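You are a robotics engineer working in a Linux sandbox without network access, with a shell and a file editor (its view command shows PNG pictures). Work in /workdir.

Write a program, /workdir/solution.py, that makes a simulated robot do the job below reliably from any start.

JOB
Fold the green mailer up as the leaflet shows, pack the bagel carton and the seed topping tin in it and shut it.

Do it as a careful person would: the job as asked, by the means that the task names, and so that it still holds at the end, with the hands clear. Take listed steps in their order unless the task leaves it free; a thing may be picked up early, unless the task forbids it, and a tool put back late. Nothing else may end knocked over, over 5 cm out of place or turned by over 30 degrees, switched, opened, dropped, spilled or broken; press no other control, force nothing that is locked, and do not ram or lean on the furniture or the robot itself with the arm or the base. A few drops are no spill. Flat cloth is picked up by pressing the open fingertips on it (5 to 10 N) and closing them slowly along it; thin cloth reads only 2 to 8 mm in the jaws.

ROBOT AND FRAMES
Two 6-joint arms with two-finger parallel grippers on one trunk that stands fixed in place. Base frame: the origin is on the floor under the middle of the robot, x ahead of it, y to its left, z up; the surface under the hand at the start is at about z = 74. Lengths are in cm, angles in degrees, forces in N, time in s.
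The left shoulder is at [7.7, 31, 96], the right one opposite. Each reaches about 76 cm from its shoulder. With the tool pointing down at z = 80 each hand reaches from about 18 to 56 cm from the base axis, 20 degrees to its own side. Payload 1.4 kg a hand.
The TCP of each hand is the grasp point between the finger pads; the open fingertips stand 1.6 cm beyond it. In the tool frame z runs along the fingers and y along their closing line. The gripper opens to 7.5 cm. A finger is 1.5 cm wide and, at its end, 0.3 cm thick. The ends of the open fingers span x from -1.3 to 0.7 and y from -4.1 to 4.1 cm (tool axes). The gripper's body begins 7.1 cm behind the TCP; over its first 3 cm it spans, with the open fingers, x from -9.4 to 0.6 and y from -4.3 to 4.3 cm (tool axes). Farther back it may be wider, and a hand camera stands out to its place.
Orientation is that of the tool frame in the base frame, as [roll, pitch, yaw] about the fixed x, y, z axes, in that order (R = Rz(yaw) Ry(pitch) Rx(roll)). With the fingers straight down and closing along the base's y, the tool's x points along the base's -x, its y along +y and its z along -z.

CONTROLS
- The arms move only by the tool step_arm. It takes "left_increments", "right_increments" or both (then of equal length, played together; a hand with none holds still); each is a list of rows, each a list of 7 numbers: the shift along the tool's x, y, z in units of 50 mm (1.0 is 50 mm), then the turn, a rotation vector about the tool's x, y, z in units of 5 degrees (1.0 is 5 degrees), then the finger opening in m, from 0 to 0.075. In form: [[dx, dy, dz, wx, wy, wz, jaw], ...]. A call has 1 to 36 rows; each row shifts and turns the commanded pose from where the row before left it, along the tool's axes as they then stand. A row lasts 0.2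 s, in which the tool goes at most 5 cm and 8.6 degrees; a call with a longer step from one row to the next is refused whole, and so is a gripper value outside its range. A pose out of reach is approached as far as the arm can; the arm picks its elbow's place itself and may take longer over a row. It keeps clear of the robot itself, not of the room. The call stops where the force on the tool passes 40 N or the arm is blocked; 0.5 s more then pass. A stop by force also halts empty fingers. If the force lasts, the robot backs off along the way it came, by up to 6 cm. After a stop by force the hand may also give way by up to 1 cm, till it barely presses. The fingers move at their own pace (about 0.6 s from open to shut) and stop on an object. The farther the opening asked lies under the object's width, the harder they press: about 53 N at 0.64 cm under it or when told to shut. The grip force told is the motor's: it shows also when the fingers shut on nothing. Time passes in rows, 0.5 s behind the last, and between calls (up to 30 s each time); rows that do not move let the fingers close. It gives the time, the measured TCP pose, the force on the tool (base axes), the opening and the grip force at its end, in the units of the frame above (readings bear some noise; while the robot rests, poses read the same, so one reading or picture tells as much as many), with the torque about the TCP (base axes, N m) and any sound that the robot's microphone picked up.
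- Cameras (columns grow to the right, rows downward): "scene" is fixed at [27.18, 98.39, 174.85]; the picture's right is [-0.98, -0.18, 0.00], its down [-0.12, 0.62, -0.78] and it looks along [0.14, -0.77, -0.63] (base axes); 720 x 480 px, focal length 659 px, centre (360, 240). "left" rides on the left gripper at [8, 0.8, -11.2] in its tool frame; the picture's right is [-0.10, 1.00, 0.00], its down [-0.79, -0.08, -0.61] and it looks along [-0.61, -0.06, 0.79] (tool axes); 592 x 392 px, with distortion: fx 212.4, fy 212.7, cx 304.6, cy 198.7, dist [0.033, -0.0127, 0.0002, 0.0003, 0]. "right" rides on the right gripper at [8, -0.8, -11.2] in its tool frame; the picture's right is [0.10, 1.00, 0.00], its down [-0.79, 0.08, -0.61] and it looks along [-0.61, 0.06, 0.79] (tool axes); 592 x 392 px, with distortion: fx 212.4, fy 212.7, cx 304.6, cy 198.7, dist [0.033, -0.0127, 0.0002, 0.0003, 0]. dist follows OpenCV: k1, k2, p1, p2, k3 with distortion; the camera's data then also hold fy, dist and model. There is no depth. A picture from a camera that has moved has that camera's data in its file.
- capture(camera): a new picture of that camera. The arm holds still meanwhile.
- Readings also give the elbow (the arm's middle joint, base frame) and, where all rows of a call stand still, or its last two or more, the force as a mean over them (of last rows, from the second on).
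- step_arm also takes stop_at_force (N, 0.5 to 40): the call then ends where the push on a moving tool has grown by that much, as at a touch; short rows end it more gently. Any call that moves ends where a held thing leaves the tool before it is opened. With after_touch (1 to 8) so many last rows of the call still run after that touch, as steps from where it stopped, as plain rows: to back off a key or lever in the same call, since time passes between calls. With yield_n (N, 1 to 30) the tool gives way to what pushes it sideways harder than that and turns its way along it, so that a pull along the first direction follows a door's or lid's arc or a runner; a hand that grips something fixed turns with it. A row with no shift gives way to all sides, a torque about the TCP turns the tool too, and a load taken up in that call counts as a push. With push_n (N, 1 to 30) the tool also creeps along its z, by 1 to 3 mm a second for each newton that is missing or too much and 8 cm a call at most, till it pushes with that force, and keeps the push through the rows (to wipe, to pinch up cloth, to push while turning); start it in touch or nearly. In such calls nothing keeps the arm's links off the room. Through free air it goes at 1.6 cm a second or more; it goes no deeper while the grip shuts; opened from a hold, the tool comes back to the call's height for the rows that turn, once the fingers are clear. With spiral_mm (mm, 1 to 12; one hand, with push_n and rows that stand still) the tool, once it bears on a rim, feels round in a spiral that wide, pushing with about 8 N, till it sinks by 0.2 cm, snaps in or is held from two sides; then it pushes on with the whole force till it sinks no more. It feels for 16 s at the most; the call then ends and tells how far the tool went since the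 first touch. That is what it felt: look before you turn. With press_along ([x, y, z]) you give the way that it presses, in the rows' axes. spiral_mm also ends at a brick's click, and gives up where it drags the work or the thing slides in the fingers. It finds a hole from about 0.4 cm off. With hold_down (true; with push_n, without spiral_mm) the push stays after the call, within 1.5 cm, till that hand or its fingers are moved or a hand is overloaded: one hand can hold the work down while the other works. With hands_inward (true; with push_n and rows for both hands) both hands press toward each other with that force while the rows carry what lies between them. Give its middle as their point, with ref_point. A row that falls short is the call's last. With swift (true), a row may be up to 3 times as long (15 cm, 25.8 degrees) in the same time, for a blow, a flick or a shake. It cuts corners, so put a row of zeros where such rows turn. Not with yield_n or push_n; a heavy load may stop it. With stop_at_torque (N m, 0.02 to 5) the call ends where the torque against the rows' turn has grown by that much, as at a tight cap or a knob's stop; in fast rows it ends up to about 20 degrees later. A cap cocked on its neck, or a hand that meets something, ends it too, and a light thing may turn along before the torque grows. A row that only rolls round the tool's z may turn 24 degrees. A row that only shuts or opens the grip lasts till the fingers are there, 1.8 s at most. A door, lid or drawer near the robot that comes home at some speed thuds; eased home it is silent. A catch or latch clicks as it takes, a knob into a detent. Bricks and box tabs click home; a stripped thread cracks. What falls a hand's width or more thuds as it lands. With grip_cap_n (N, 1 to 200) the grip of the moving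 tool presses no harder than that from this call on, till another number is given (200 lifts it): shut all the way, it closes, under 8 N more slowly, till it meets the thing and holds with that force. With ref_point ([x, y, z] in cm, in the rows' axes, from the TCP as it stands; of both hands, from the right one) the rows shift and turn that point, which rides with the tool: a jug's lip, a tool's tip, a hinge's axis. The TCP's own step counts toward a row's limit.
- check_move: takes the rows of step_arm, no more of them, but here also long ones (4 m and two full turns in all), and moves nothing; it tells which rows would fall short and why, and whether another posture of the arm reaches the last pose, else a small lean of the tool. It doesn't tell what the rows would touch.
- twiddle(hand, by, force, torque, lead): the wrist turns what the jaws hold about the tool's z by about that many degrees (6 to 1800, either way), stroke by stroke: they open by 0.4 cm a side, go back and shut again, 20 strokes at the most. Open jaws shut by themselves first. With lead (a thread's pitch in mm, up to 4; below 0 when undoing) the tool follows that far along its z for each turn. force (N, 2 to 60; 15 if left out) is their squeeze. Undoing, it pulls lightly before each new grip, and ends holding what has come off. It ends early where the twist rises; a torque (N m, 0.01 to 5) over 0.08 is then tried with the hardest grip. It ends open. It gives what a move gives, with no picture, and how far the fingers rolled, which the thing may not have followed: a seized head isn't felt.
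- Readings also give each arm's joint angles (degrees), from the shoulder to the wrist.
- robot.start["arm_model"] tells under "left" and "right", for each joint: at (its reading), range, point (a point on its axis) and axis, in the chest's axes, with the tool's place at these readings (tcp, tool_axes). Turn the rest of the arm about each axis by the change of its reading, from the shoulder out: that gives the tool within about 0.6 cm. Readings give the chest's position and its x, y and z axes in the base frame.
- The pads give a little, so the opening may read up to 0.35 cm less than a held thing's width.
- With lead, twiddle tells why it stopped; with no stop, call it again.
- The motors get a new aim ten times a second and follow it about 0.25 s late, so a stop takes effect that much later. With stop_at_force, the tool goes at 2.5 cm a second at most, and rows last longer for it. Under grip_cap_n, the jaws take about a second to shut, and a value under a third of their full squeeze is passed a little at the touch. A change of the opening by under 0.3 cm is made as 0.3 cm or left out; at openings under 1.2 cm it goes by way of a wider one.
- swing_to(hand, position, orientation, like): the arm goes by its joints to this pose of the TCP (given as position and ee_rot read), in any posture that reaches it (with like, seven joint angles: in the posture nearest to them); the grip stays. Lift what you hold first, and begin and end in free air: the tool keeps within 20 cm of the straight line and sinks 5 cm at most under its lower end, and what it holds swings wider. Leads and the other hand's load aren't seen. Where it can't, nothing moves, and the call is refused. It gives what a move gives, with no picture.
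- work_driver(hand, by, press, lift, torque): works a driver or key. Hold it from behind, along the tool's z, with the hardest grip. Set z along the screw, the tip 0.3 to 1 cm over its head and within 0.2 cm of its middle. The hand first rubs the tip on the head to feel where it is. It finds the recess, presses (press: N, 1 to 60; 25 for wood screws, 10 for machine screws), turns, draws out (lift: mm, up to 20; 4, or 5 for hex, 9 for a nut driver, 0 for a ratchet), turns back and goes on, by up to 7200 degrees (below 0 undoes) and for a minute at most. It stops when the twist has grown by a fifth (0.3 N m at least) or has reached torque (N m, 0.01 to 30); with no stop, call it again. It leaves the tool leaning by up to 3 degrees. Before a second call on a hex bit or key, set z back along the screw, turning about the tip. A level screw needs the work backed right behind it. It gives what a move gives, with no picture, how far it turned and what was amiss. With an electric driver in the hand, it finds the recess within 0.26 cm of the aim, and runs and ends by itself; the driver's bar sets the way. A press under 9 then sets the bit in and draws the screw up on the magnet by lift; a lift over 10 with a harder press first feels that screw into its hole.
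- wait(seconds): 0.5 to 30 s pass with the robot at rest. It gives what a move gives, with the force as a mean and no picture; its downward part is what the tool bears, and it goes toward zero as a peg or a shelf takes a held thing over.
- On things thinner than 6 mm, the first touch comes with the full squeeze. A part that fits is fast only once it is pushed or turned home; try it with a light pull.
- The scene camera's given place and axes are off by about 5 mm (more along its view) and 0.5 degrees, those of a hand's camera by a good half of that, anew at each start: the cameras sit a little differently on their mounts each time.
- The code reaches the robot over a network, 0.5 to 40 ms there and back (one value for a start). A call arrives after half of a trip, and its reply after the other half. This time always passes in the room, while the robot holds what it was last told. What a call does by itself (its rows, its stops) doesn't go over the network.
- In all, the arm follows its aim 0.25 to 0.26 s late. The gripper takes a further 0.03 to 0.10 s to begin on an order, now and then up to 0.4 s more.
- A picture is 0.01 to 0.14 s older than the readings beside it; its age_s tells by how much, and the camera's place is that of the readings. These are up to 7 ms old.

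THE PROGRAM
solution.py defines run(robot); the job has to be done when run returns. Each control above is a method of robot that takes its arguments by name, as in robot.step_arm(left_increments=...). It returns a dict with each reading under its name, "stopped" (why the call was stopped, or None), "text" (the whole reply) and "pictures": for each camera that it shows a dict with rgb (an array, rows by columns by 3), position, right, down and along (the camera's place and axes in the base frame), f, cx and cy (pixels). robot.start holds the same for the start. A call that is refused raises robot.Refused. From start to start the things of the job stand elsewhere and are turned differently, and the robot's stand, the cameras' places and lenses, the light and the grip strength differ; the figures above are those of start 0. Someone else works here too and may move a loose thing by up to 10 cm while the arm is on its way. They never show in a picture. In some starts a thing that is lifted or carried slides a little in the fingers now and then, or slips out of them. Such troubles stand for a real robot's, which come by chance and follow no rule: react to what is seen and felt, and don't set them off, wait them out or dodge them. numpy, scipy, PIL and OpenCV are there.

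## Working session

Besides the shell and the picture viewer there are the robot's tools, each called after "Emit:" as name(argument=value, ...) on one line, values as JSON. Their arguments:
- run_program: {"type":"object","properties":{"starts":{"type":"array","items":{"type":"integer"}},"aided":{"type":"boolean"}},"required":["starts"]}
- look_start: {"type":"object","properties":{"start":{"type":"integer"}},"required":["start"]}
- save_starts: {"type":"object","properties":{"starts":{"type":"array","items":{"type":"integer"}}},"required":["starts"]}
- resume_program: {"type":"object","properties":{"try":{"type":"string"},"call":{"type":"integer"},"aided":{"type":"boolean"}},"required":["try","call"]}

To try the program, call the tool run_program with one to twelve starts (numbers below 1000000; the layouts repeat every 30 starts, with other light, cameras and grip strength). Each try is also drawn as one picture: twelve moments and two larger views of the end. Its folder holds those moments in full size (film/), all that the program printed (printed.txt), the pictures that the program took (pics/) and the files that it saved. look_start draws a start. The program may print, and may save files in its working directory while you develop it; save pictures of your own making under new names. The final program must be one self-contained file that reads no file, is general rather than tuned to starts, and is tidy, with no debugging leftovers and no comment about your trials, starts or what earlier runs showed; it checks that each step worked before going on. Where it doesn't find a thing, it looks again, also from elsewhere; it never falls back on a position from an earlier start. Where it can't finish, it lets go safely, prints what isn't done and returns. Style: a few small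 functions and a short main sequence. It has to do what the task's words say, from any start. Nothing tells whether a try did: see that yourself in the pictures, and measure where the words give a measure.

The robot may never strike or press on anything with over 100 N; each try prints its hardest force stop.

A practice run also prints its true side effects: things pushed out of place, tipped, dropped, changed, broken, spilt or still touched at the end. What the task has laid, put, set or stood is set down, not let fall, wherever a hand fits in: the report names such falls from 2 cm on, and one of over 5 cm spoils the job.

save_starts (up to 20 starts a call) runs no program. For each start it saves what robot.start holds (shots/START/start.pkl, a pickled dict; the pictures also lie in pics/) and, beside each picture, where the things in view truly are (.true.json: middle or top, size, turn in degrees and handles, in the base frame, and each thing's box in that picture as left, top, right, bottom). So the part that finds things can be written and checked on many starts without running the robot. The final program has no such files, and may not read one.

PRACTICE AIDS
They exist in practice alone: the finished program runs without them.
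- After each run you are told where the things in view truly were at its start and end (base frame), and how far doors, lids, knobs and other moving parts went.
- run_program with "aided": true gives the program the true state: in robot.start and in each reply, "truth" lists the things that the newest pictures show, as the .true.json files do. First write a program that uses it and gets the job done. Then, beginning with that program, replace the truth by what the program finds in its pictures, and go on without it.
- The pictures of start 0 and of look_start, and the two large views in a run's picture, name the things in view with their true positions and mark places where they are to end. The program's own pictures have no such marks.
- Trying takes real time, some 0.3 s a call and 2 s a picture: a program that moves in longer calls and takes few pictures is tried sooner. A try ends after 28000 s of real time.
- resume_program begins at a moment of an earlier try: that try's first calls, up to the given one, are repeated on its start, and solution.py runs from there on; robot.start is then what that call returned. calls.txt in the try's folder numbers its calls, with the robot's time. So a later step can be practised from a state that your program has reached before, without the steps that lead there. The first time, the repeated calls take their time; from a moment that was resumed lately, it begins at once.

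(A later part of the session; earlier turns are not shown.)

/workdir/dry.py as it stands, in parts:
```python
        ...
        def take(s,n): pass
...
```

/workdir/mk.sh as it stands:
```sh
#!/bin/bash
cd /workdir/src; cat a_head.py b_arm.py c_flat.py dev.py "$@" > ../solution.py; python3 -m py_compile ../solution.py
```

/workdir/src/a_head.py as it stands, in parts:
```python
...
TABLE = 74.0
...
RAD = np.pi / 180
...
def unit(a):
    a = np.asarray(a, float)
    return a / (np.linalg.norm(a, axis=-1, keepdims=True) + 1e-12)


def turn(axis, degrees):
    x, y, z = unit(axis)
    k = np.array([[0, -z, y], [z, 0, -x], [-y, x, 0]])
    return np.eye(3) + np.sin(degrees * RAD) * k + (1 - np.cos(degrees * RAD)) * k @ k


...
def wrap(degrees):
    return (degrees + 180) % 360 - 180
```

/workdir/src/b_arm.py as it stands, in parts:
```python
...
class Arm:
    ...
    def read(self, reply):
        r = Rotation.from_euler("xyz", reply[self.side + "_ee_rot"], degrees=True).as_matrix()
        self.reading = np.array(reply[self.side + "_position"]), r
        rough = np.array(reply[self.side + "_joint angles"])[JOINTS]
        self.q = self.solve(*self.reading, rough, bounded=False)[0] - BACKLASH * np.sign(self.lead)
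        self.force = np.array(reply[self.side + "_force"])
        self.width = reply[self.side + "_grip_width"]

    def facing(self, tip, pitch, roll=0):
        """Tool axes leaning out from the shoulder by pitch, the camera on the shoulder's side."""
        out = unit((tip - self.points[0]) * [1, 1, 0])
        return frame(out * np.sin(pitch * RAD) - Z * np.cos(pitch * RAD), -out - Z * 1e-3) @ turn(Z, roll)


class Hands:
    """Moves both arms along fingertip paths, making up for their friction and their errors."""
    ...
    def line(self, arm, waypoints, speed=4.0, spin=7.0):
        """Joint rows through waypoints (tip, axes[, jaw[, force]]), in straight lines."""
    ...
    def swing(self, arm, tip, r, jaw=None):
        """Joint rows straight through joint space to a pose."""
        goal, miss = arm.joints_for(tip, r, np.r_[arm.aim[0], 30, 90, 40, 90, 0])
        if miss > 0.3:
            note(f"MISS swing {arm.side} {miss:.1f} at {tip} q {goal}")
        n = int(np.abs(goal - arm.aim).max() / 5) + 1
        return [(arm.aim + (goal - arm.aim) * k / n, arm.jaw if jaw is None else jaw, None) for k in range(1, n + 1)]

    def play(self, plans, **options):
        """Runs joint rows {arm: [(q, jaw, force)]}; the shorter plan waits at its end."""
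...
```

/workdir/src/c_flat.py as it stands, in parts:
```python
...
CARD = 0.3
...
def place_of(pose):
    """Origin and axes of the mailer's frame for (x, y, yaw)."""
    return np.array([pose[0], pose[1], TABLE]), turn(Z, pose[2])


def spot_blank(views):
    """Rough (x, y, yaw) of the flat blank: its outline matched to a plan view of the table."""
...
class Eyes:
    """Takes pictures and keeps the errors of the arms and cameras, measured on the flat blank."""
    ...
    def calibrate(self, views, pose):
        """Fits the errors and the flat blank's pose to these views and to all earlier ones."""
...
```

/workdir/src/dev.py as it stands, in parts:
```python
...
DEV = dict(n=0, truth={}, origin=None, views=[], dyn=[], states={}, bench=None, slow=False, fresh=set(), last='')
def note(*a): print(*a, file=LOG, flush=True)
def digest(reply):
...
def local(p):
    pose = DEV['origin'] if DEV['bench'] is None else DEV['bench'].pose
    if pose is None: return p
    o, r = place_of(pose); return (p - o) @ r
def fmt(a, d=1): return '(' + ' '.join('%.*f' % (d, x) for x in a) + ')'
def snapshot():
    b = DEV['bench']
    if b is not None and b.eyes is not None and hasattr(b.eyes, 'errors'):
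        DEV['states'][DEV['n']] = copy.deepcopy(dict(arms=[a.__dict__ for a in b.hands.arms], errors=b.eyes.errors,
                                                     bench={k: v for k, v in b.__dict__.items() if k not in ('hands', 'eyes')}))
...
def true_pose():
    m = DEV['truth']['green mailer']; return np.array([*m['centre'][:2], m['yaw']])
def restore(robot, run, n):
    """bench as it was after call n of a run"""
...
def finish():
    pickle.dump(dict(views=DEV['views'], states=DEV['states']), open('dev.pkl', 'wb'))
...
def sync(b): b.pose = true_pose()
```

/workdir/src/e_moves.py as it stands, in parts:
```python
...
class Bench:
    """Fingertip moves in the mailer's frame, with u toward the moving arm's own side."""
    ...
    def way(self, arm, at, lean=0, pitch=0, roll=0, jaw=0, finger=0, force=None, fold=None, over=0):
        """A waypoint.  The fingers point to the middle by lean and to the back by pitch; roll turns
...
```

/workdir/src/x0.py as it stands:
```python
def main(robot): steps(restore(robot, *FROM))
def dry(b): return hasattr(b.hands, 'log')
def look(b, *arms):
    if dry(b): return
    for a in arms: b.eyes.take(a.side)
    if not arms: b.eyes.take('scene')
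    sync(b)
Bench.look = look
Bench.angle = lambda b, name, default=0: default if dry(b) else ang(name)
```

View /workdir/tmp/m.png

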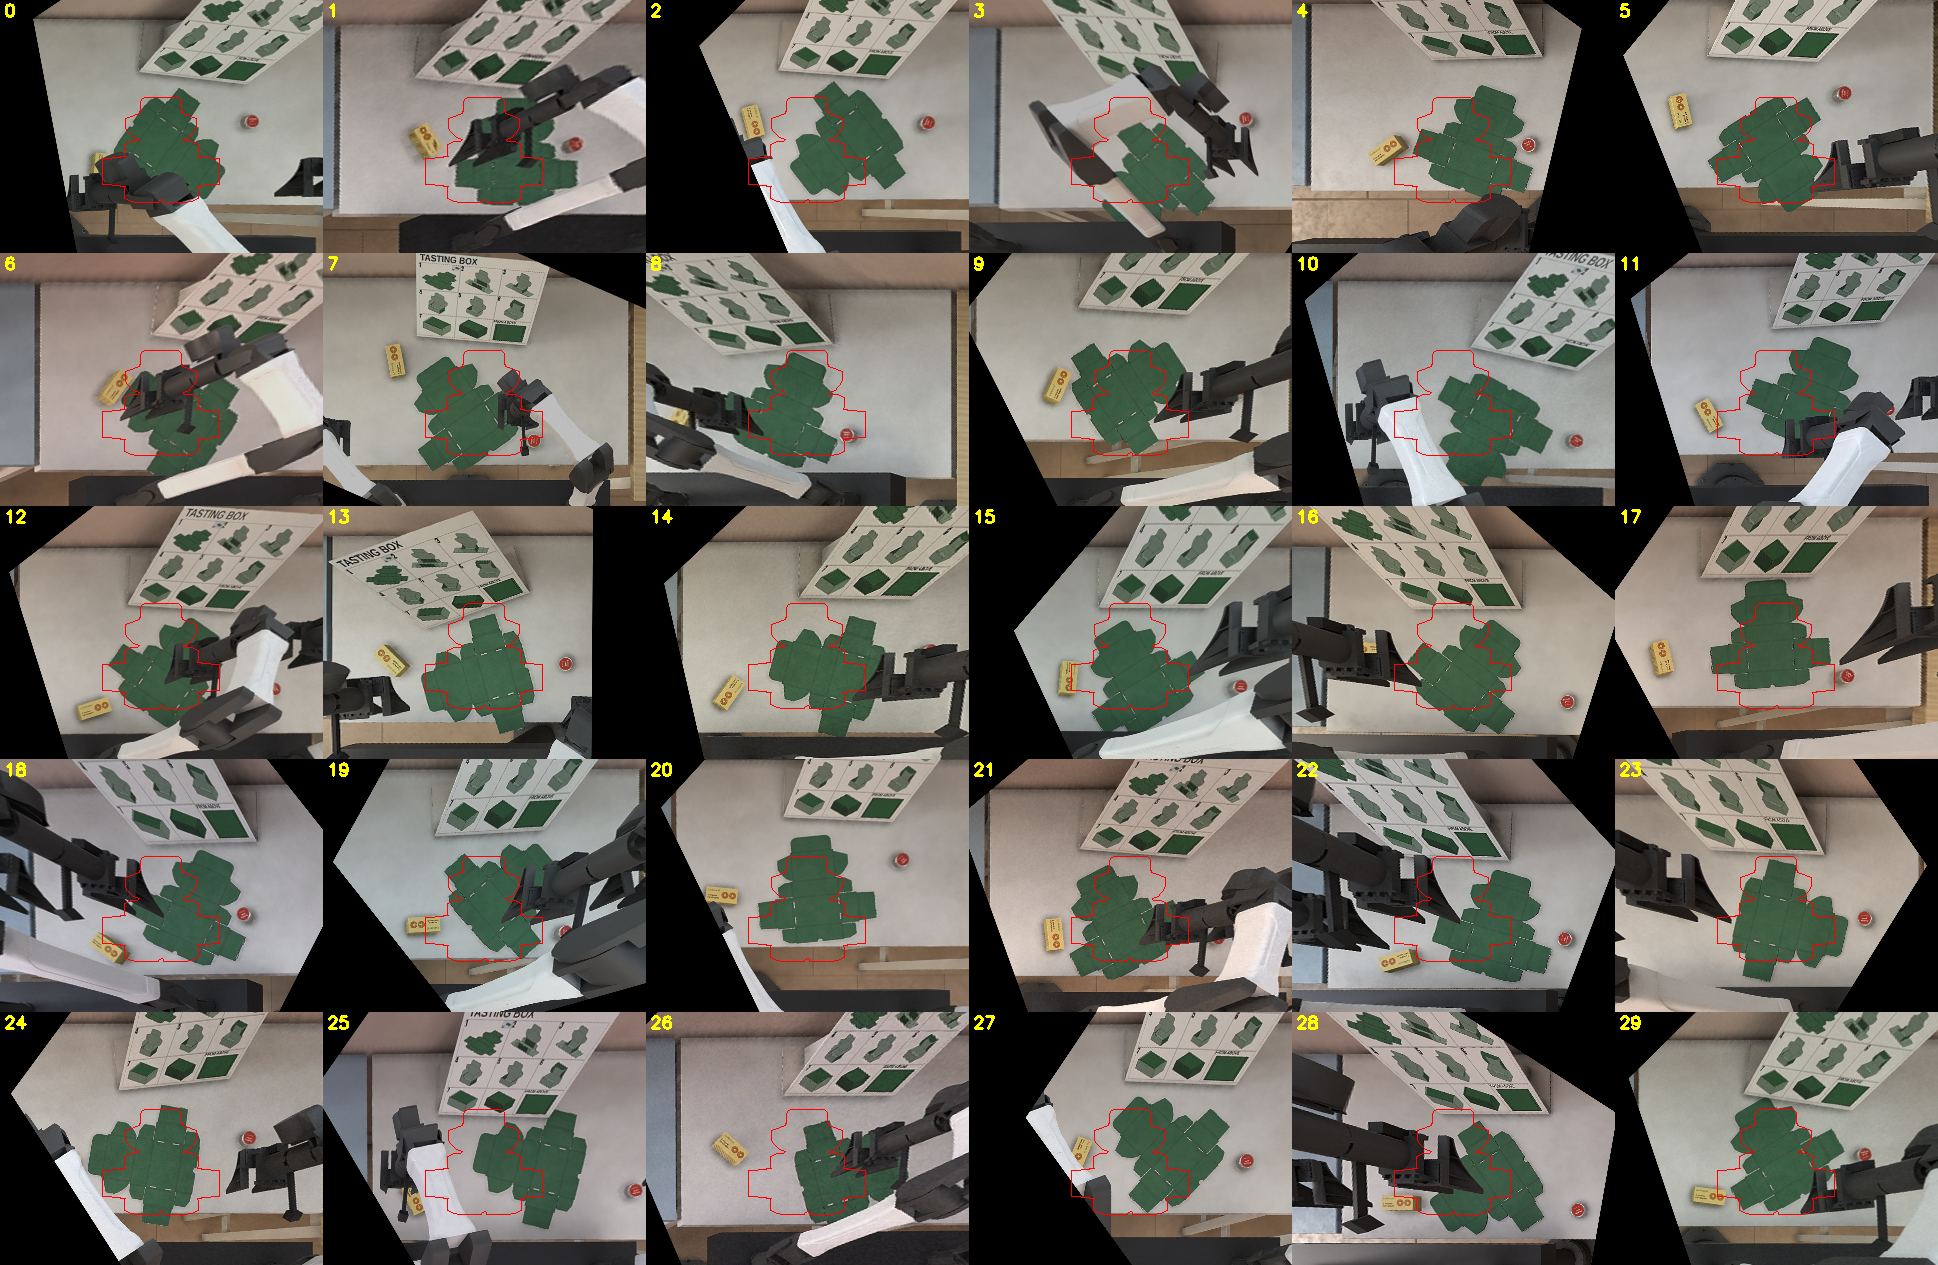

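```bash
cd /workdir; cat > src/d_place.py <<'EOF'

# ---------------------------------------------------------------- bringing the blank in front of the robot

HUB = np.array([0, 4.8, 0])     # middle of the smallest circle round the blank
SWEEP = 24.5


def hub_of(pose):
    origin, axes = place_of(pose)
    return origin + axes @ HUB


def reach_out(arm, tip, roll=0):
    """Tool axes for a fingertip place, leaning out as far as the reach calls for."""
    return arm.facing(tip, np.clip(2.3 * (np.linalg.norm((tip - arm.points[0])[:2]) - 42), 8, 48), roll)


def stand_back(hands):
    """Takes both hands to the sides, out of the scene camera's way."""
    tips = {arm: np.array([22, -arm.sign * 42, TABLE + 18]) for arm in hands.arms}
    hands.play({arm: hands.swing(arm, tip, arm.facing(tip, 10), 0) for arm, tip in tips.items()})


def survey(hands, eyes, pose, views):
    """Looks at the flat blank in several postures, which tells the errors of the arms and cameras."""
    middle = np.clip(place_of(pose)[0], [37, -7, 0], [44, 7, 99])
    for dx, dy, up, pitch, roll in [(-8, 22, 14, 25, 0), (4, 24, 10, 10, 60), (0, 16, 12, 35, -50), (-10, 16, 8, 15, 10)]:
        tips = {arm: middle + [dx, -arm.sign * dy, up] for arm in hands.arms}
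        hands.play({arm: hands.swing(arm, tip, arm.facing(tip, pitch, roll * arm.sign)) for arm, tip in tips.items()})
        views = views + [eyes.take(arm.side) for arm in hands.arms]
    return eyes.calibrate(views, pose)


def slide(bench, goal, press=8, drag=3):
    """Presses a fingertip of each hand on the flat blank and moves it toward a pose."""
    hands, start = bench.hands, bench.pose
    spin = np.clip(wrap(goal[2] - start[2]), -70, 70)
    ways = {}
    for arm in hands.arms:
        tips = np.array([hub_of(start) + k * (hub_of(goal) - hub_of(start)) + turn(Z, start[2] + k * spin) @ (-2.8 * Y)
                         + turn(Z, (k - 0.5) * spin) @ (-arm.sign * 11.5 * Y) + CARD * Z for k in np.linspace(0, 1, 9)])
        pulls = np.vstack([0 * Z, unit(np.diff(tips, axis=0)) * drag])
        ways[arm] = [(tip, reach_out(arm, tip), 0, pull - press * Z) for tip, pull in zip(tips, pulls)]
    hands.play({arm: hands.swing(arm, way[0][0] + 5 * Z, way[0][1], 0) for arm, way in ways.items()})
    hands.play({arm: hands.line(arm, [(way[0][0] + Z, way[0][1]), way[0][:2], way[0], way[0]]) for arm, way in ways.items()})
    for i in range(1, 9):
        hands.play({arm: hands.line(arm, way[i:i + 1], 1.5) for arm, way in ways.items()})
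    for arm in hands.arms:
        tip, r = arm.pose()
        ways[arm] = [(tip, r, 0, -press * Z), (tip + 0.5 * Z, r), (tip + 6 * Z, r)]
    hands.play({arm: hands.line(arm, way) for arm, way in ways.items()})
EOF
cat > src/x1.py <<'EOF'
def run(robot):
    digest(robot.start)
    try: main(robot)
    except Trouble as e: note('TROUBLE', e)
    finally: finish()
def main(robot):
    hands = Hands(robot); eyes = Eyes(hands)
    stand_back(hands)
    views = [eyes.take('scene')]
    pose, score = spot_blank(views); note('spot', pose, score, true_pose())
    pose = survey(hands, eyes, pose, views)
    b = DEV['bench'] = Bench(hands, eyes, pose); snapshot(); DEV['world'] = True
    goal = np.array([40, 0, -90.])
    for _ in range(2):
        slide(b, goal); b.look(); note(b.pose)
EOF
sed -i 's/^def main(robot): steps.*$//' src/x0.py
python3 - <<'EOF'
import re
s=open('/workdir/src/dev.py').read()
s=s.replace("    if pose is None: return p\n","    if pose is None or DEV.get('world'): return p\n")
open('/workdir/src/dev.py','w').write(s)
EOF
./mk.sh d_place.py e_moves.py f_items.py x0.py x1.py; cat last.sh
```

```text
#!/bin/bash
ls -d /workdir/runs/* | sort | tail -${1:-1} | head -1
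```

Emit:
run_program(starts=[23], aided=true)

```text
start 23: the program ran to its end; ended at 43 s after 38 calls; force stops 0; side effects: none; picture: runs/068_start23/film.png
truly, at the start (base frame, cm): green mailer middle [42.6, -0.1, 74.1], turned 167.0 degrees; bagel carton middle [49.5, 29.8, 75.1], turned 142.0 degrees; green mailer inside top [42.5, -0.5, 74.3], turned 167.0 degrees; seed topping tin middle [42.7, -36.3, 74.8], turned -90.0 degrees; green mailer right lid wing middle [28.3, -14.7, 74.1], turned to 0.0 degrees (shut 90.0, open 0.0); green mailer right back ear middle [29.4, -5.9, 74.1], turned to 0.0 degrees (shut 90.0, open 0.0); green mailer lid middle [38.6, -17.1, 74.1], turned to -0.0 degrees (shut 90.0, open 0.0); green mailer back wall middle [40.6, -8.7, 74.1], turned to -0.0 degrees (shut 90.0, open 0.0); green mailer tuck flap middle [36.7, -25.1, 74.1], turned to -0.0 degrees (shut 90.0, open 0.0); green mailer right outer wall middle [30.4, 2.8, 74.1], turned to -0.0 degrees (shut 90.0, open 0.0); green mailer right wall top middle [27.0, 3.6, 74.1], turned to 0.0 degrees (shut 90.0, open 0.0); green mailer right inner wall middle [23.7, 4.3, 74.1], turned to 0.0 degrees (shut 90.0, open 0.0); green mailer left lid wing middle [48.8, -19.5, 74.1], turned to 0.0 degrees (shut 90.0, open 0.0); green mailer left back ear middle [51.8, -11.1, 74.1], turned to 0.0 degrees (shut 90.0, open 0.0); green mailer right front ear middle [33.3, 11.0, 74.1], turned to -0.0 degrees (shut 90.0, open 0.0); green mailer front wall middle [44.6, 8.5, 74.1], turned to 0.0 degrees (shut 90.0, open 0.0)
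truly, at the end (base frame, cm): green mailer middle [40.6, 2.0, 74.2], turned -119.0 degrees; bagel carton middle [49.5, 29.8, 75.1], turned 142.0 degrees; green mailer inside top [40.9, 1.8, 74.3], turned -119.0 degrees; seed topping tin middle [42.7, -36.3, 74.8], turned -90.0 degrees; green mailer right back ear middle [42.7, -12.2, 74.2], turned to 0.1 degrees (shut 90.0, open 0.0); green mailer front wall middle [32.9, 6.2, 74.2], turned to -0.0 degrees (shut 90.0, open 0.0); green mailer left front ear middle [38.5, 16.3, 74.2], turned to 0.1 degrees (shut 90.0, open 0.0); green mailer right lid wing middle [50.9, -15.6, 74.2], turned to 0.1 degrees (shut 90.0, open 0.0); green mailer back wall middle [48.3, -2.2, 74.2], turned to -0.0 degrees (shut 90.0, open 0.0); green mailer lid middle [55.9, -6.3, 74.2], turned to 0.0 degrees (shut 90.0, open 0.0); green mailer left outer wall middle [46.6, 13.0, 74.2], turned to 0.0 degrees (shut 90.0, open 0.0); green mailer right outer wall middle [34.6, -8.9, 74.2], turned to 0.0 degrees (shut 90.0, open 0.0); green mailer left wall top middle [48.3, 16.0, 74.2], turned to 0.0 degrees (shut 90.0, open 0.0); green mailer right wall top middle [32.9, -12.0, 74.2], turned to 0.0 degrees (shut 90.0, open 0.0); green mailer right inner wall middle [31.3, -15.0, 74.2], turned to 0.0 degrees (shut 90.0, open 0.0); green mailer right front ear middle [27.5, -3.9, 74.2], turned to 0.0 degrees (shut 90.0, open 0.0)
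truly, parts that move: green mailer right lid wing turns from 90 (shut) to 0 (open) degrees: 0 at the start, 0 to 0.1 on the way, 0.1 at the end; green mailer right back ear turns from 90 (shut) to 0 (open) degrees: 0 at the start, 0 to 0.1 on the way, 0.1 at the end; green mailer lid turns from 90 (shut) to 0 (open) degrees: -0 at the start, -0 to -0 on the way, 0 at the end; green mailer back wall turns from 90 (shut) to 0 (open) degrees: -0 at the start, -0 to -0 on the way, -0 at the end; green mailer tuck flap turns from 90 (shut) to 0 (open) degrees: -0 at the start, -0 to -0 on the way, 0 at the end; green mailer right outer wall turns from 90 (shut) to 0 (open) degrees: -0 at the start, -0 to -0 on the way, 0 at the end; green mailer right wall top turns from 90 (shut) to 0 (open) degrees: 0 at the start, 0 to 0 on the way, 0 at the end; green mailer right inner wall turns from 90 (shut) to 0 (open) degrees: 0 at the start, 0 to 0 on the way, 0 at the end
```

```bash
cd /workdir; cat $(./last.sh)/log.txt | cut -c1-220
```

```text
1  L(21.9 41.9 91.9) e(-0.1 -0.1 -0.1) F(2 1 2) j0.0 R(22.0 -42.2 92.0) e(-0.0 -0.2 -0.0) F(2 -0 2) j0.0   
spot [ 43.   2. 168.] 455.0 [ 42.6  -0.1 167. ]
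3  L(35.0 24.0 88.0) e(0.0 0.0 -0.0) F(-0 0 2) j0.0 R(34.9 -19.8 87.9) e(-0.1 0.2 -0.1) F(-0 -1 2) j0.0   
6  L(47.0 25.9 84.1) e(-0.0 -0.1 0.1) F(-9 -2 0) j0.0 R(46.9 -22.0 83.9) e(-0.1 0.0 -0.1) F(-8 -0 -0) j0.0   
9  L(43.0 18.0 85.7) e(-0.0 0.0 -0.3) F(-0 0 -1) j0.0 R(42.7 -14.0 85.8) e(-0.3 -0.0 -0.2) F(4 2 -1) j0.0   
12  L(33.3 17.9 82.0) e(0.3 -0.1 0.0) F(-1 0 1) j0.0 R(33.2 -14.1 81.9) e(0.2 -0.1 -0.1) F(-5 -2 0) j0.0   
calibrated on 8/9 [ 42.61  -0.11 166.74] [-0.1   0.05  0.02  0.33 -0.05 -2.98  0.16  0.4  -0.52 -0.   -0.01  0.01  0.04 -0.19  0.27 -1.2   1.23  2.6   0.45 -0.44 -0.24  0.16 -0.16  0.07 -0.13 -0.08 -0.23 -0.8   0.04 -0.3
15  L(48.9 7.4 79.4) e(0.1 -0.0 0.1) F(-7 3 1) j0.0 R(35.6 -11.6 79.3) e(0.0 -0.2 -0.0) F(-4 -2 0) j0.0   
16  L(48.5 7.3 74.2) e(-0.2 -0.1 -0.1) F(-1 1 10) j0.0 R(35.5 -11.7 74.3) e(-0.1 -0.2 -0.0) F(2 0 11) j0.0   
17  L(47.6 8.3 74.1) e(0.4 -0.6 -0.2) F(-6 0 8) j0.0 R(36.2 -11.8 74.3) e(-0.8 -0.1 -0.0) F(-5 -0 8) j0.0 M(42.6 0.2 169)  
18  L(46.5 9.5 74.2) e(0.9 -0.7 -0.1) F(7 -5 5) j0.0 R(37.5 -11.8 74.2) e(-1.2 -0.1 -0.1) F(-11 -3 10) j0.0 M(42.7 0.6 173)  
19  L(44.7 10.6 74.2) e(0.8 -0.5 -0.1) F(7 -4 5) j0.0 R(38.9 -11.7 74.3) e(-1.4 -0.1 -0.0) F(-6 -0 8) j0.0 M(42.8 1.1 177)  
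20  L(42.8 11.4 74.2) e(0.7 -0.3 -0.1) F(9 -3 4) j0.0 R(40.3 -11.5 74.2) e(-1.8 -0.2 -0.1) F(-8 -2 10) j0.0 M(42.9 1.6 -178)  
21  L(41.1 11.8 74.3) e(0.7 -0.2 -0.0) F(7 -2 6) j0.0 R(41.8 -11.2 74.2) e(-2.1 -0.4 -0.1) F(-13 -4 9) j0.0 M(42.9 2.1 -174)  
22  L(39.6 11.8 74.3) e(0.8 -0.1 -0.0) F(6 -1 5) j0.0 R(43.3 -10.7 74.2) e(-2.3 -0.7 -0.1) F(-11 -4 10) j0.0 M(43.0 2.5 -169)  
23  L(37.9 11.5 74.3) e(0.7 -0.0 0.0) F(6 1 7) j0.0 R(45.1 -9.9 74.2) e(-2.3 -0.9 -0.1) F(-11 -4 11) j0.0 M(43.0 3.0 -163)  
24  L(36.9 11.2 74.3) e(1.0 0.2 0.0) F(6 1 6) j0.0 R(45.6 -9.6 74.2) e(-3.4 -1.7 -0.1) F(-5 -5 15) j0.0 M(42.9 3.2 -161)  
25  L(37.1 11.2 80.3) e(0.2 0.0 -0.0) F(1 0 -2) j0.0 R(45.7 -9.6 80.0) e(0.1 -0.1 -0.1) F(-0 0 -2) j0.0   
[  42.9    3.2 -161. ]
27  L(50.1 10.5 79.6) e(-0.1 -0.2 0.3) F(4 -1 1) j0.0 R(36.7 -7.9 79.0) e(-0.3 0.3 -0.3) F(4 2 -1) j0.0   
28  L(49.7 10.8 74.2) e(-0.5 0.1 -0.1) F(2 -2 10) j0.0 R(36.8 -8.2 74.3) e(-0.2 -0.0 -0.0) F(0 1 11) j0.0   
29  L(48.3 11.5 74.1) e(0.0 -0.1 -0.2) F(3 -3 7) j0.0 R(37.9 -9.0 74.3) e(-0.2 0.0 -0.0) F(-6 1 7) j0.0 M(42.8 3.1 -157)  
30  L(46.8 12.0 74.2) e(0.4 -0.2 -0.1) F(9 -3 6) j0.0 R(39.1 -9.6 74.3) e(-0.3 0.1 -0.0) F(-4 0 7) j0.0 M(42.6 3.1 -152)  
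31  L(44.7 12.4 74.2) e(0.4 -0.1 -0.1) F(10 -3 6) j0.0 R(40.4 -10.1 74.3) e(-0.5 0.1 -0.0) F(-7 -0 7) j0.0 M(42.2 3.0 -145)  
32  L(43.0 12.4 74.2) e(0.6 -0.1 -0.1) F(10 -1 6) j0.0 R(41.8 -10.5 74.2) e(-0.6 0.0 -0.1) F(-10 -1 9) j0.0 M(41.9 2.8 -139)  
33  L(40.9 12.1 74.3) e(0.4 -0.0 -0.0) F(9 -3 5) j0.0 R(43.2 -10.7 74.2) e(-0.8 -0.1 -0.1) F(-9 -2 7) j0.0 M(41.5 2.7 -133)  
34  L(39.2 11.5 74.3) e(0.6 -0.1 -0.0) F(9 -2 5) j0.0 R(44.5 -10.7 74.2) e(-1.0 -0.3 -0.1) F(-11 -1 8) j0.0 M(41.2 2.4 -127)  
35  L(37.6 10.6 74.3) e(0.7 -0.0 0.0) F(9 -0 6) j0.0 R(45.7 -10.5 74.2) e(-1.4 -0.5 -0.1) F(-13 -3 8) j0.0 M(40.9 2.2 -123)  
36  L(36.1 9.5 74.4) e(0.7 0.0 0.1) F(6 1 6) j0.0 R(46.6 -10.2 74.2) e(-2.0 -0.8 -0.1) F(0 2 9) j0.0 M(40.6 2.0 -119)  
37  L(36.3 9.6 80.2) e(0.2 0.1 -0.2) F(0 0 -2) j0.0 R(46.7 -10.1 80.1) e(0.0 0.1 -0.1) F(-1 -1 -2) j0.0   
[  40.6    2.  -119. ]
```

```bash
cd /workdir; python3 - <<'EOF'
s=open('/workdir/src/d_place.py').read()
i=s.index('def slide')
s=s[:i]+'''def slide(bench, goal, press=8, drag=3, speed=1.5, radius=11.5, spin=None):
    """Presses a fingertip of each hand on the flat blank and moves it toward a pose."""
    hands, start = bench.hands, bench.pose
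    spin = spin or np.clip(wrap(goal[2] - start[2]), -70, 70)
    ways = {}
    for arm in hands.arms:
        tips = np.array([hub_of(start) + k * (hub_of(goal) - hub_of(start)) + turn(Z, start[2] + k * spin) @ (-2.8 * Y)
                         + turn(Z, (k - 0.5) * spin) @ (-arm.sign * radius * Y) + CARD * Z for k in np.linspace(0, 1, 9)])
        pulls = np.vstack([0 * Z, unit(np.diff(tips, axis=0)) * drag])
        ways[arm] = [(tip, reach_out(arm, tip), 0, pull - press * Z) for tip, pull in zip(tips, pulls)]
    hands.play({arm: hands.swing(arm, way[0][0] + 5 * Z, way[0][1], 0) for arm, way in ways.items()})
    hands.play({arm: hands.line(arm, [(way[0][0] + Z, way[0][1]), way[0][:2], way[0], way[0]]) for arm, way in ways.items()})
    d0 = hands.left.pose()[0] - hands.right.pose()[0]; p0 = true_pose()
    hands.play({arm: hands.line(arm, way[1:], speed) for arm, way in ways.items()})
    d1 = hands.left.pose()[0] - hands.right.pose()[0]
    note('==>', press, drag, speed, radius, 'fingers %.0f' % wrap((np.arctan2(d1[1], d1[0]) - np.arctan2(d0[1], d0[0])) / RAD), 'blank', wrap(true_pose()[2] - p0[2]))
    for arm in hands.arms:
        tip, r = arm.pose()
        ways[arm] = [(tip, r, 0, -press * Z), (tip + 0.5 * Z, r), (tip + 6 * Z, r)]
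    hands.play({arm: hands.line(arm, way) for arm, way in ways.items()})
'''
open('/workdir/src/d_place.py','w').write(s)
s=open('/workdir/src/x1.py').read()
i=s.index('def main')
open('/workdir/src/xr.py','w').write(s[:i])
open('/workdir/src/x1.py','w').write('''
def main(robot):
    b = restore(robot, '068_start23', 14); DEV['world'] = True
    goal = np.array([40, 0, -90.])
    for k, (press, drag, speed) in enumerate([(8, 5, 4), (8, 5, 0.4), (4, 2.5, 1.5), (2, 1.5, 1.5), (14, 9, 1.5), (4, 2.5, 4)]):
        slide(b, goal, press, drag, speed, spin=70 if k < 4 else -70); sync(b)
''')
EOF
./mk.sh d_place.py e_moves.py f_items.py x0.py xr.py x1.py
```

```text
(no output)
```

Emit:
resume_program(try="068_start23", call=14, aided=true)

```text
start 23: the program ran to its end; ended at 72 s after 25 calls; force stops 0; side effects: none; picture: runs/069_start23/film.png
truly, at the start (base frame, cm): green mailer middle [42.6, -0.1, 74.1], turned 167.0 degrees; bagel carton middle [49.5, 29.8, 75.1], turned 142.0 degrees; green mailer inside top [42.5, -0.5, 74.3], turned 167.0 degrees; seed topping tin middle [42.7, -36.3, 74.8], turned -90.0 degrees; green mailer right lid wing middle [28.3, -14.7, 74.1], turned to 0.0 degrees (shut 90.0, open 0.0); green mailer right back ear middle [29.4, -5.9, 74.1], turned to 0.0 degrees (shut 90.0, open 0.0); green mailer lid middle [38.6, -17.1, 74.1], turned to -0.0 degrees (shut 90.0, open 0.0); green mailer back wall middle [40.6, -8.7, 74.1], turned to -0.0 degrees (shut 90.0, open 0.0); green mailer tuck flap middle [36.7, -25.1, 74.1], turned to -0.0 degrees (shut 90.0, open 0.0); green mailer right outer wall middle [30.4, 2.8, 74.1], turned to -0.0 degrees (shut 90.0, open 0.0); green mailer right wall top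 middle [27.0, 3.6, 74.1], turned to 0.0 degrees (shut 90.0, open 0.0); green mailer right inner wall middle [23.7, 4.3, 74.1], turned to 0.0 degrees (shut 90.0, open 0.0); green mailer left lid wing middle [48.8, -19.5, 74.1], turned to 0.0 degrees (shut 90.0, open 0.0); green mailer left back ear middle [51.8, -11.1, 74.1], turned to 0.0 degrees (shut 90.0, open 0.0); green mailer right front ear middle [33.3, 11.0, 74.1], turned to -0.0 degrees (shut 90.0, open 0.0); green mailer front wall middle [44.6, 8.5, 74.1], turned to 0.0 degrees (shut 90.0, open 0.0)
truly, at the end (base frame, cm): green mailer middle [40.9, 4.6, 74.2], turned -144.0 degrees; bagel carton middle [49.5, 29.8, 75.1], turned 142.0 degrees; green mailer inside top [41.1, 4.2, 74.3], turned -144.0 degrees; seed topping tin middle [42.7, -36.3, 74.8], turned -90.0 degrees; green mailer left outer wall middle [51.1, 11.9, 74.1], turned to -0.0 degrees (shut 90.0, open 0.0); green mailer left wall top middle [53.9, 13.9, 74.2], turned to 0.3 degrees (shut 90.0, open 0.0); green mailer right back ear middle [36.6, -9.2, 74.2], turned to 0.1 degrees (shut 90.0, open 0.0); green mailer left inner wall middle [56.7, 15.9, 74.2], turned to 0.1 degrees (shut 90.0, open 0.0); green mailer back wall middle [46.0, -2.6, 74.1], turned to -0.0 degrees (shut 90.0, open 0.0); green mailer left front ear middle [45.2, 18.3, 74.2], turned to 0.0 degrees (shut 90.0, open 0.0); green mailer right outer wall middle [30.8, -2.7, 74.2], turned to 0.0 degrees (shut 90.0, open 0.0); green mailer left back ear middle [55.3, 4.2, 74.2], turned to 0.0 degrees (shut 90.0, open 0.0); green mailer right lid wing middle [42.6, -15.8, 74.2], turned to 0.1 degrees (shut 90.0, open 0.0); green mailer right wall top middle [27.9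, -4.8, 74.2], turned to 0.3 degrees (shut 90.0, open 0.0); green mailer lid middle [51.1, -9.6, 74.2], turned to 0.0 degrees (shut 90.0, open 0.0); green mailer right inner wall middle [25.1, -6.8, 74.2], turned to 0.2 degrees (shut 90.0, open 0.0)
truly, parts that move: green mailer right lid wing turns from 90 (shut) to 0 (open) degrees: 0 at the start, 0 to 0.1 on the way, 0.1 at the end; green mailer right back ear turns from 90 (shut) to 0 (open) degrees: 0 at the start, 0 to 0.1 on the way, 0.1 at the end; green mailer lid turns from 90 (shut) to 0 (open) degrees: -0 at the start, -0 to -0 on the way, 0 at the end; green mailer back wall turns from 90 (shut) to 0 (open) degrees: -0 at the start, -0 to -0 on the way, -0 at the end; green mailer tuck flap turns from 90 (shut) to 0 (open) degrees: -0 at the start, -0 to 0.1 on the way, 0 at the end; green mailer right outer wall turns from 90 (shut) to 0 (open) degrees: -0 at the start, -0 to -0 on the way, 0 at the end; green mailer right wall top turns from 90 (shut) to 0 (open) degrees: 0 at the start, 0 to 0.4 on the way, 0.3 at the end; green mailer right inner wall turns from 90 (shut) to 0 (open) degrees: 0 at the start, 0 to 0.2 on the way, 0.2 at the end
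```

```bash
cd /workdir; grep -B2 '==>' $(./last.sh)/log.txt | cut -c1-220
```

```text
16  L(48.6 7.3 74.2) e(-0.1 -0.1 -0.1) F(-1 1 10) j0.0 R(35.5 -11.7 74.3) e(-0.1 -0.2 0.0) F(2 1 11) j0.0   
17  L(35.4 10.6 74.3) e(-0.5 -0.3 0.0) F(6 0 8) j0.0 R(51.0 -6.4 74.7) e(1.9 1.5 0.4) F(-3 -1 3) j0.0 M(42.1 2.5 -167)  
==> 8 5 4 11.5 fingers 77 blank 26.0
--
21  L(36.1 10.9 74.3) e(0.6 1.1 -0.0) F(3 3 7) j0.0 R(50.2 -8.2 74.5) e(1.6 0.9 0.2) F(5 2 0) j0.0 M(40.0 2.3 -121)  
22  L(35.2 9.8 74.4) e(-0.2 0.1 0.1) F(7 1 6) j0.0 R(51.2 -7.9 74.3) e(2.6 1.2 0.0) F(-1 -0 1) j0.0 M(39.4 1.7 -119)  
==> 8 5 0.4 11.5 fingers 76 blank 48.0
--
25  L(47.5 10.3 74.2) e(-0.2 0.1 -0.1) F(-5 2 6) j0.0 R(34.4 -8.8 74.3) e(-0.1 -0.1 0.0) F(-2 -1 7) j0.0   
26  L(36.2 7.2 74.4) e(0.1 -0.4 0.1) F(4 -1 2) j0.0 R(49.5 -10.9 74.3) e(0.2 0.3 -0.0) F(-10 -3 5) j0.0 M(39.2 -1.4 -82)  
==> 4 2.5 1.5 11.5 fingers 71 blank 37.0
--
29  L(47.7 8.4 74.3) e(-0.0 0.1 0.0) F(1 -1 4) j0.0 R(34.5 -10.6 74.4) e(-0.1 -0.0 0.1) F(0 -0 5) j0.0   
30  L(37.9 6.3 74.4) e(0.3 -0.4 0.1) F(3 -1 1) j0.0 R(51.6 -12.0 74.5) e(0.8 0.2 0.2) F(-7 -3 2) j0.0 M(39.3 -3.4 -60)  
==> 2 1.5 1.5 11.5 fingers 72 blank 22.0
--
33  L(34.3 7.1 74.3) e(-0.2 0.1 -0.0) F(-1 -1 17) j0.0 R(47.4 -11.9 74.1) e(-0.2 -0.0 -0.2) F(-2 -1 16) j0.0   
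34  L(52.4 10.4 74.1) e(3.2 -0.8 -0.2) F(-13 4 10) j0.0 R(34.7 -6.0 74.3) e(-1.3 1.7 -0.0) F(7 -2 13) j0.0 M(40.0 2.1 -115)  
==> 14 9 1.5 11.5 fingers -82 blank -55.0
--
37  L(35.0 10.8 74.3) e(-0.2 0.1 0.0) F(-3 -0 8) j0.0 R(48.3 -8.1 74.3) e(-0.1 0.0 -0.0) F(-2 0 7) j0.0   
38  L(51.8 12.3 74.3) e(0.2 0.1 -0.0) F(-1 0 3) j0.0 R(39.0 -6.5 74.3) e(0.6 0.1 0.0) F(3 -1 5) j0.0 M(40.9 4.5 -144)  
==> 4 2.5 4 11.5 fingers -69 blank -29.0
```

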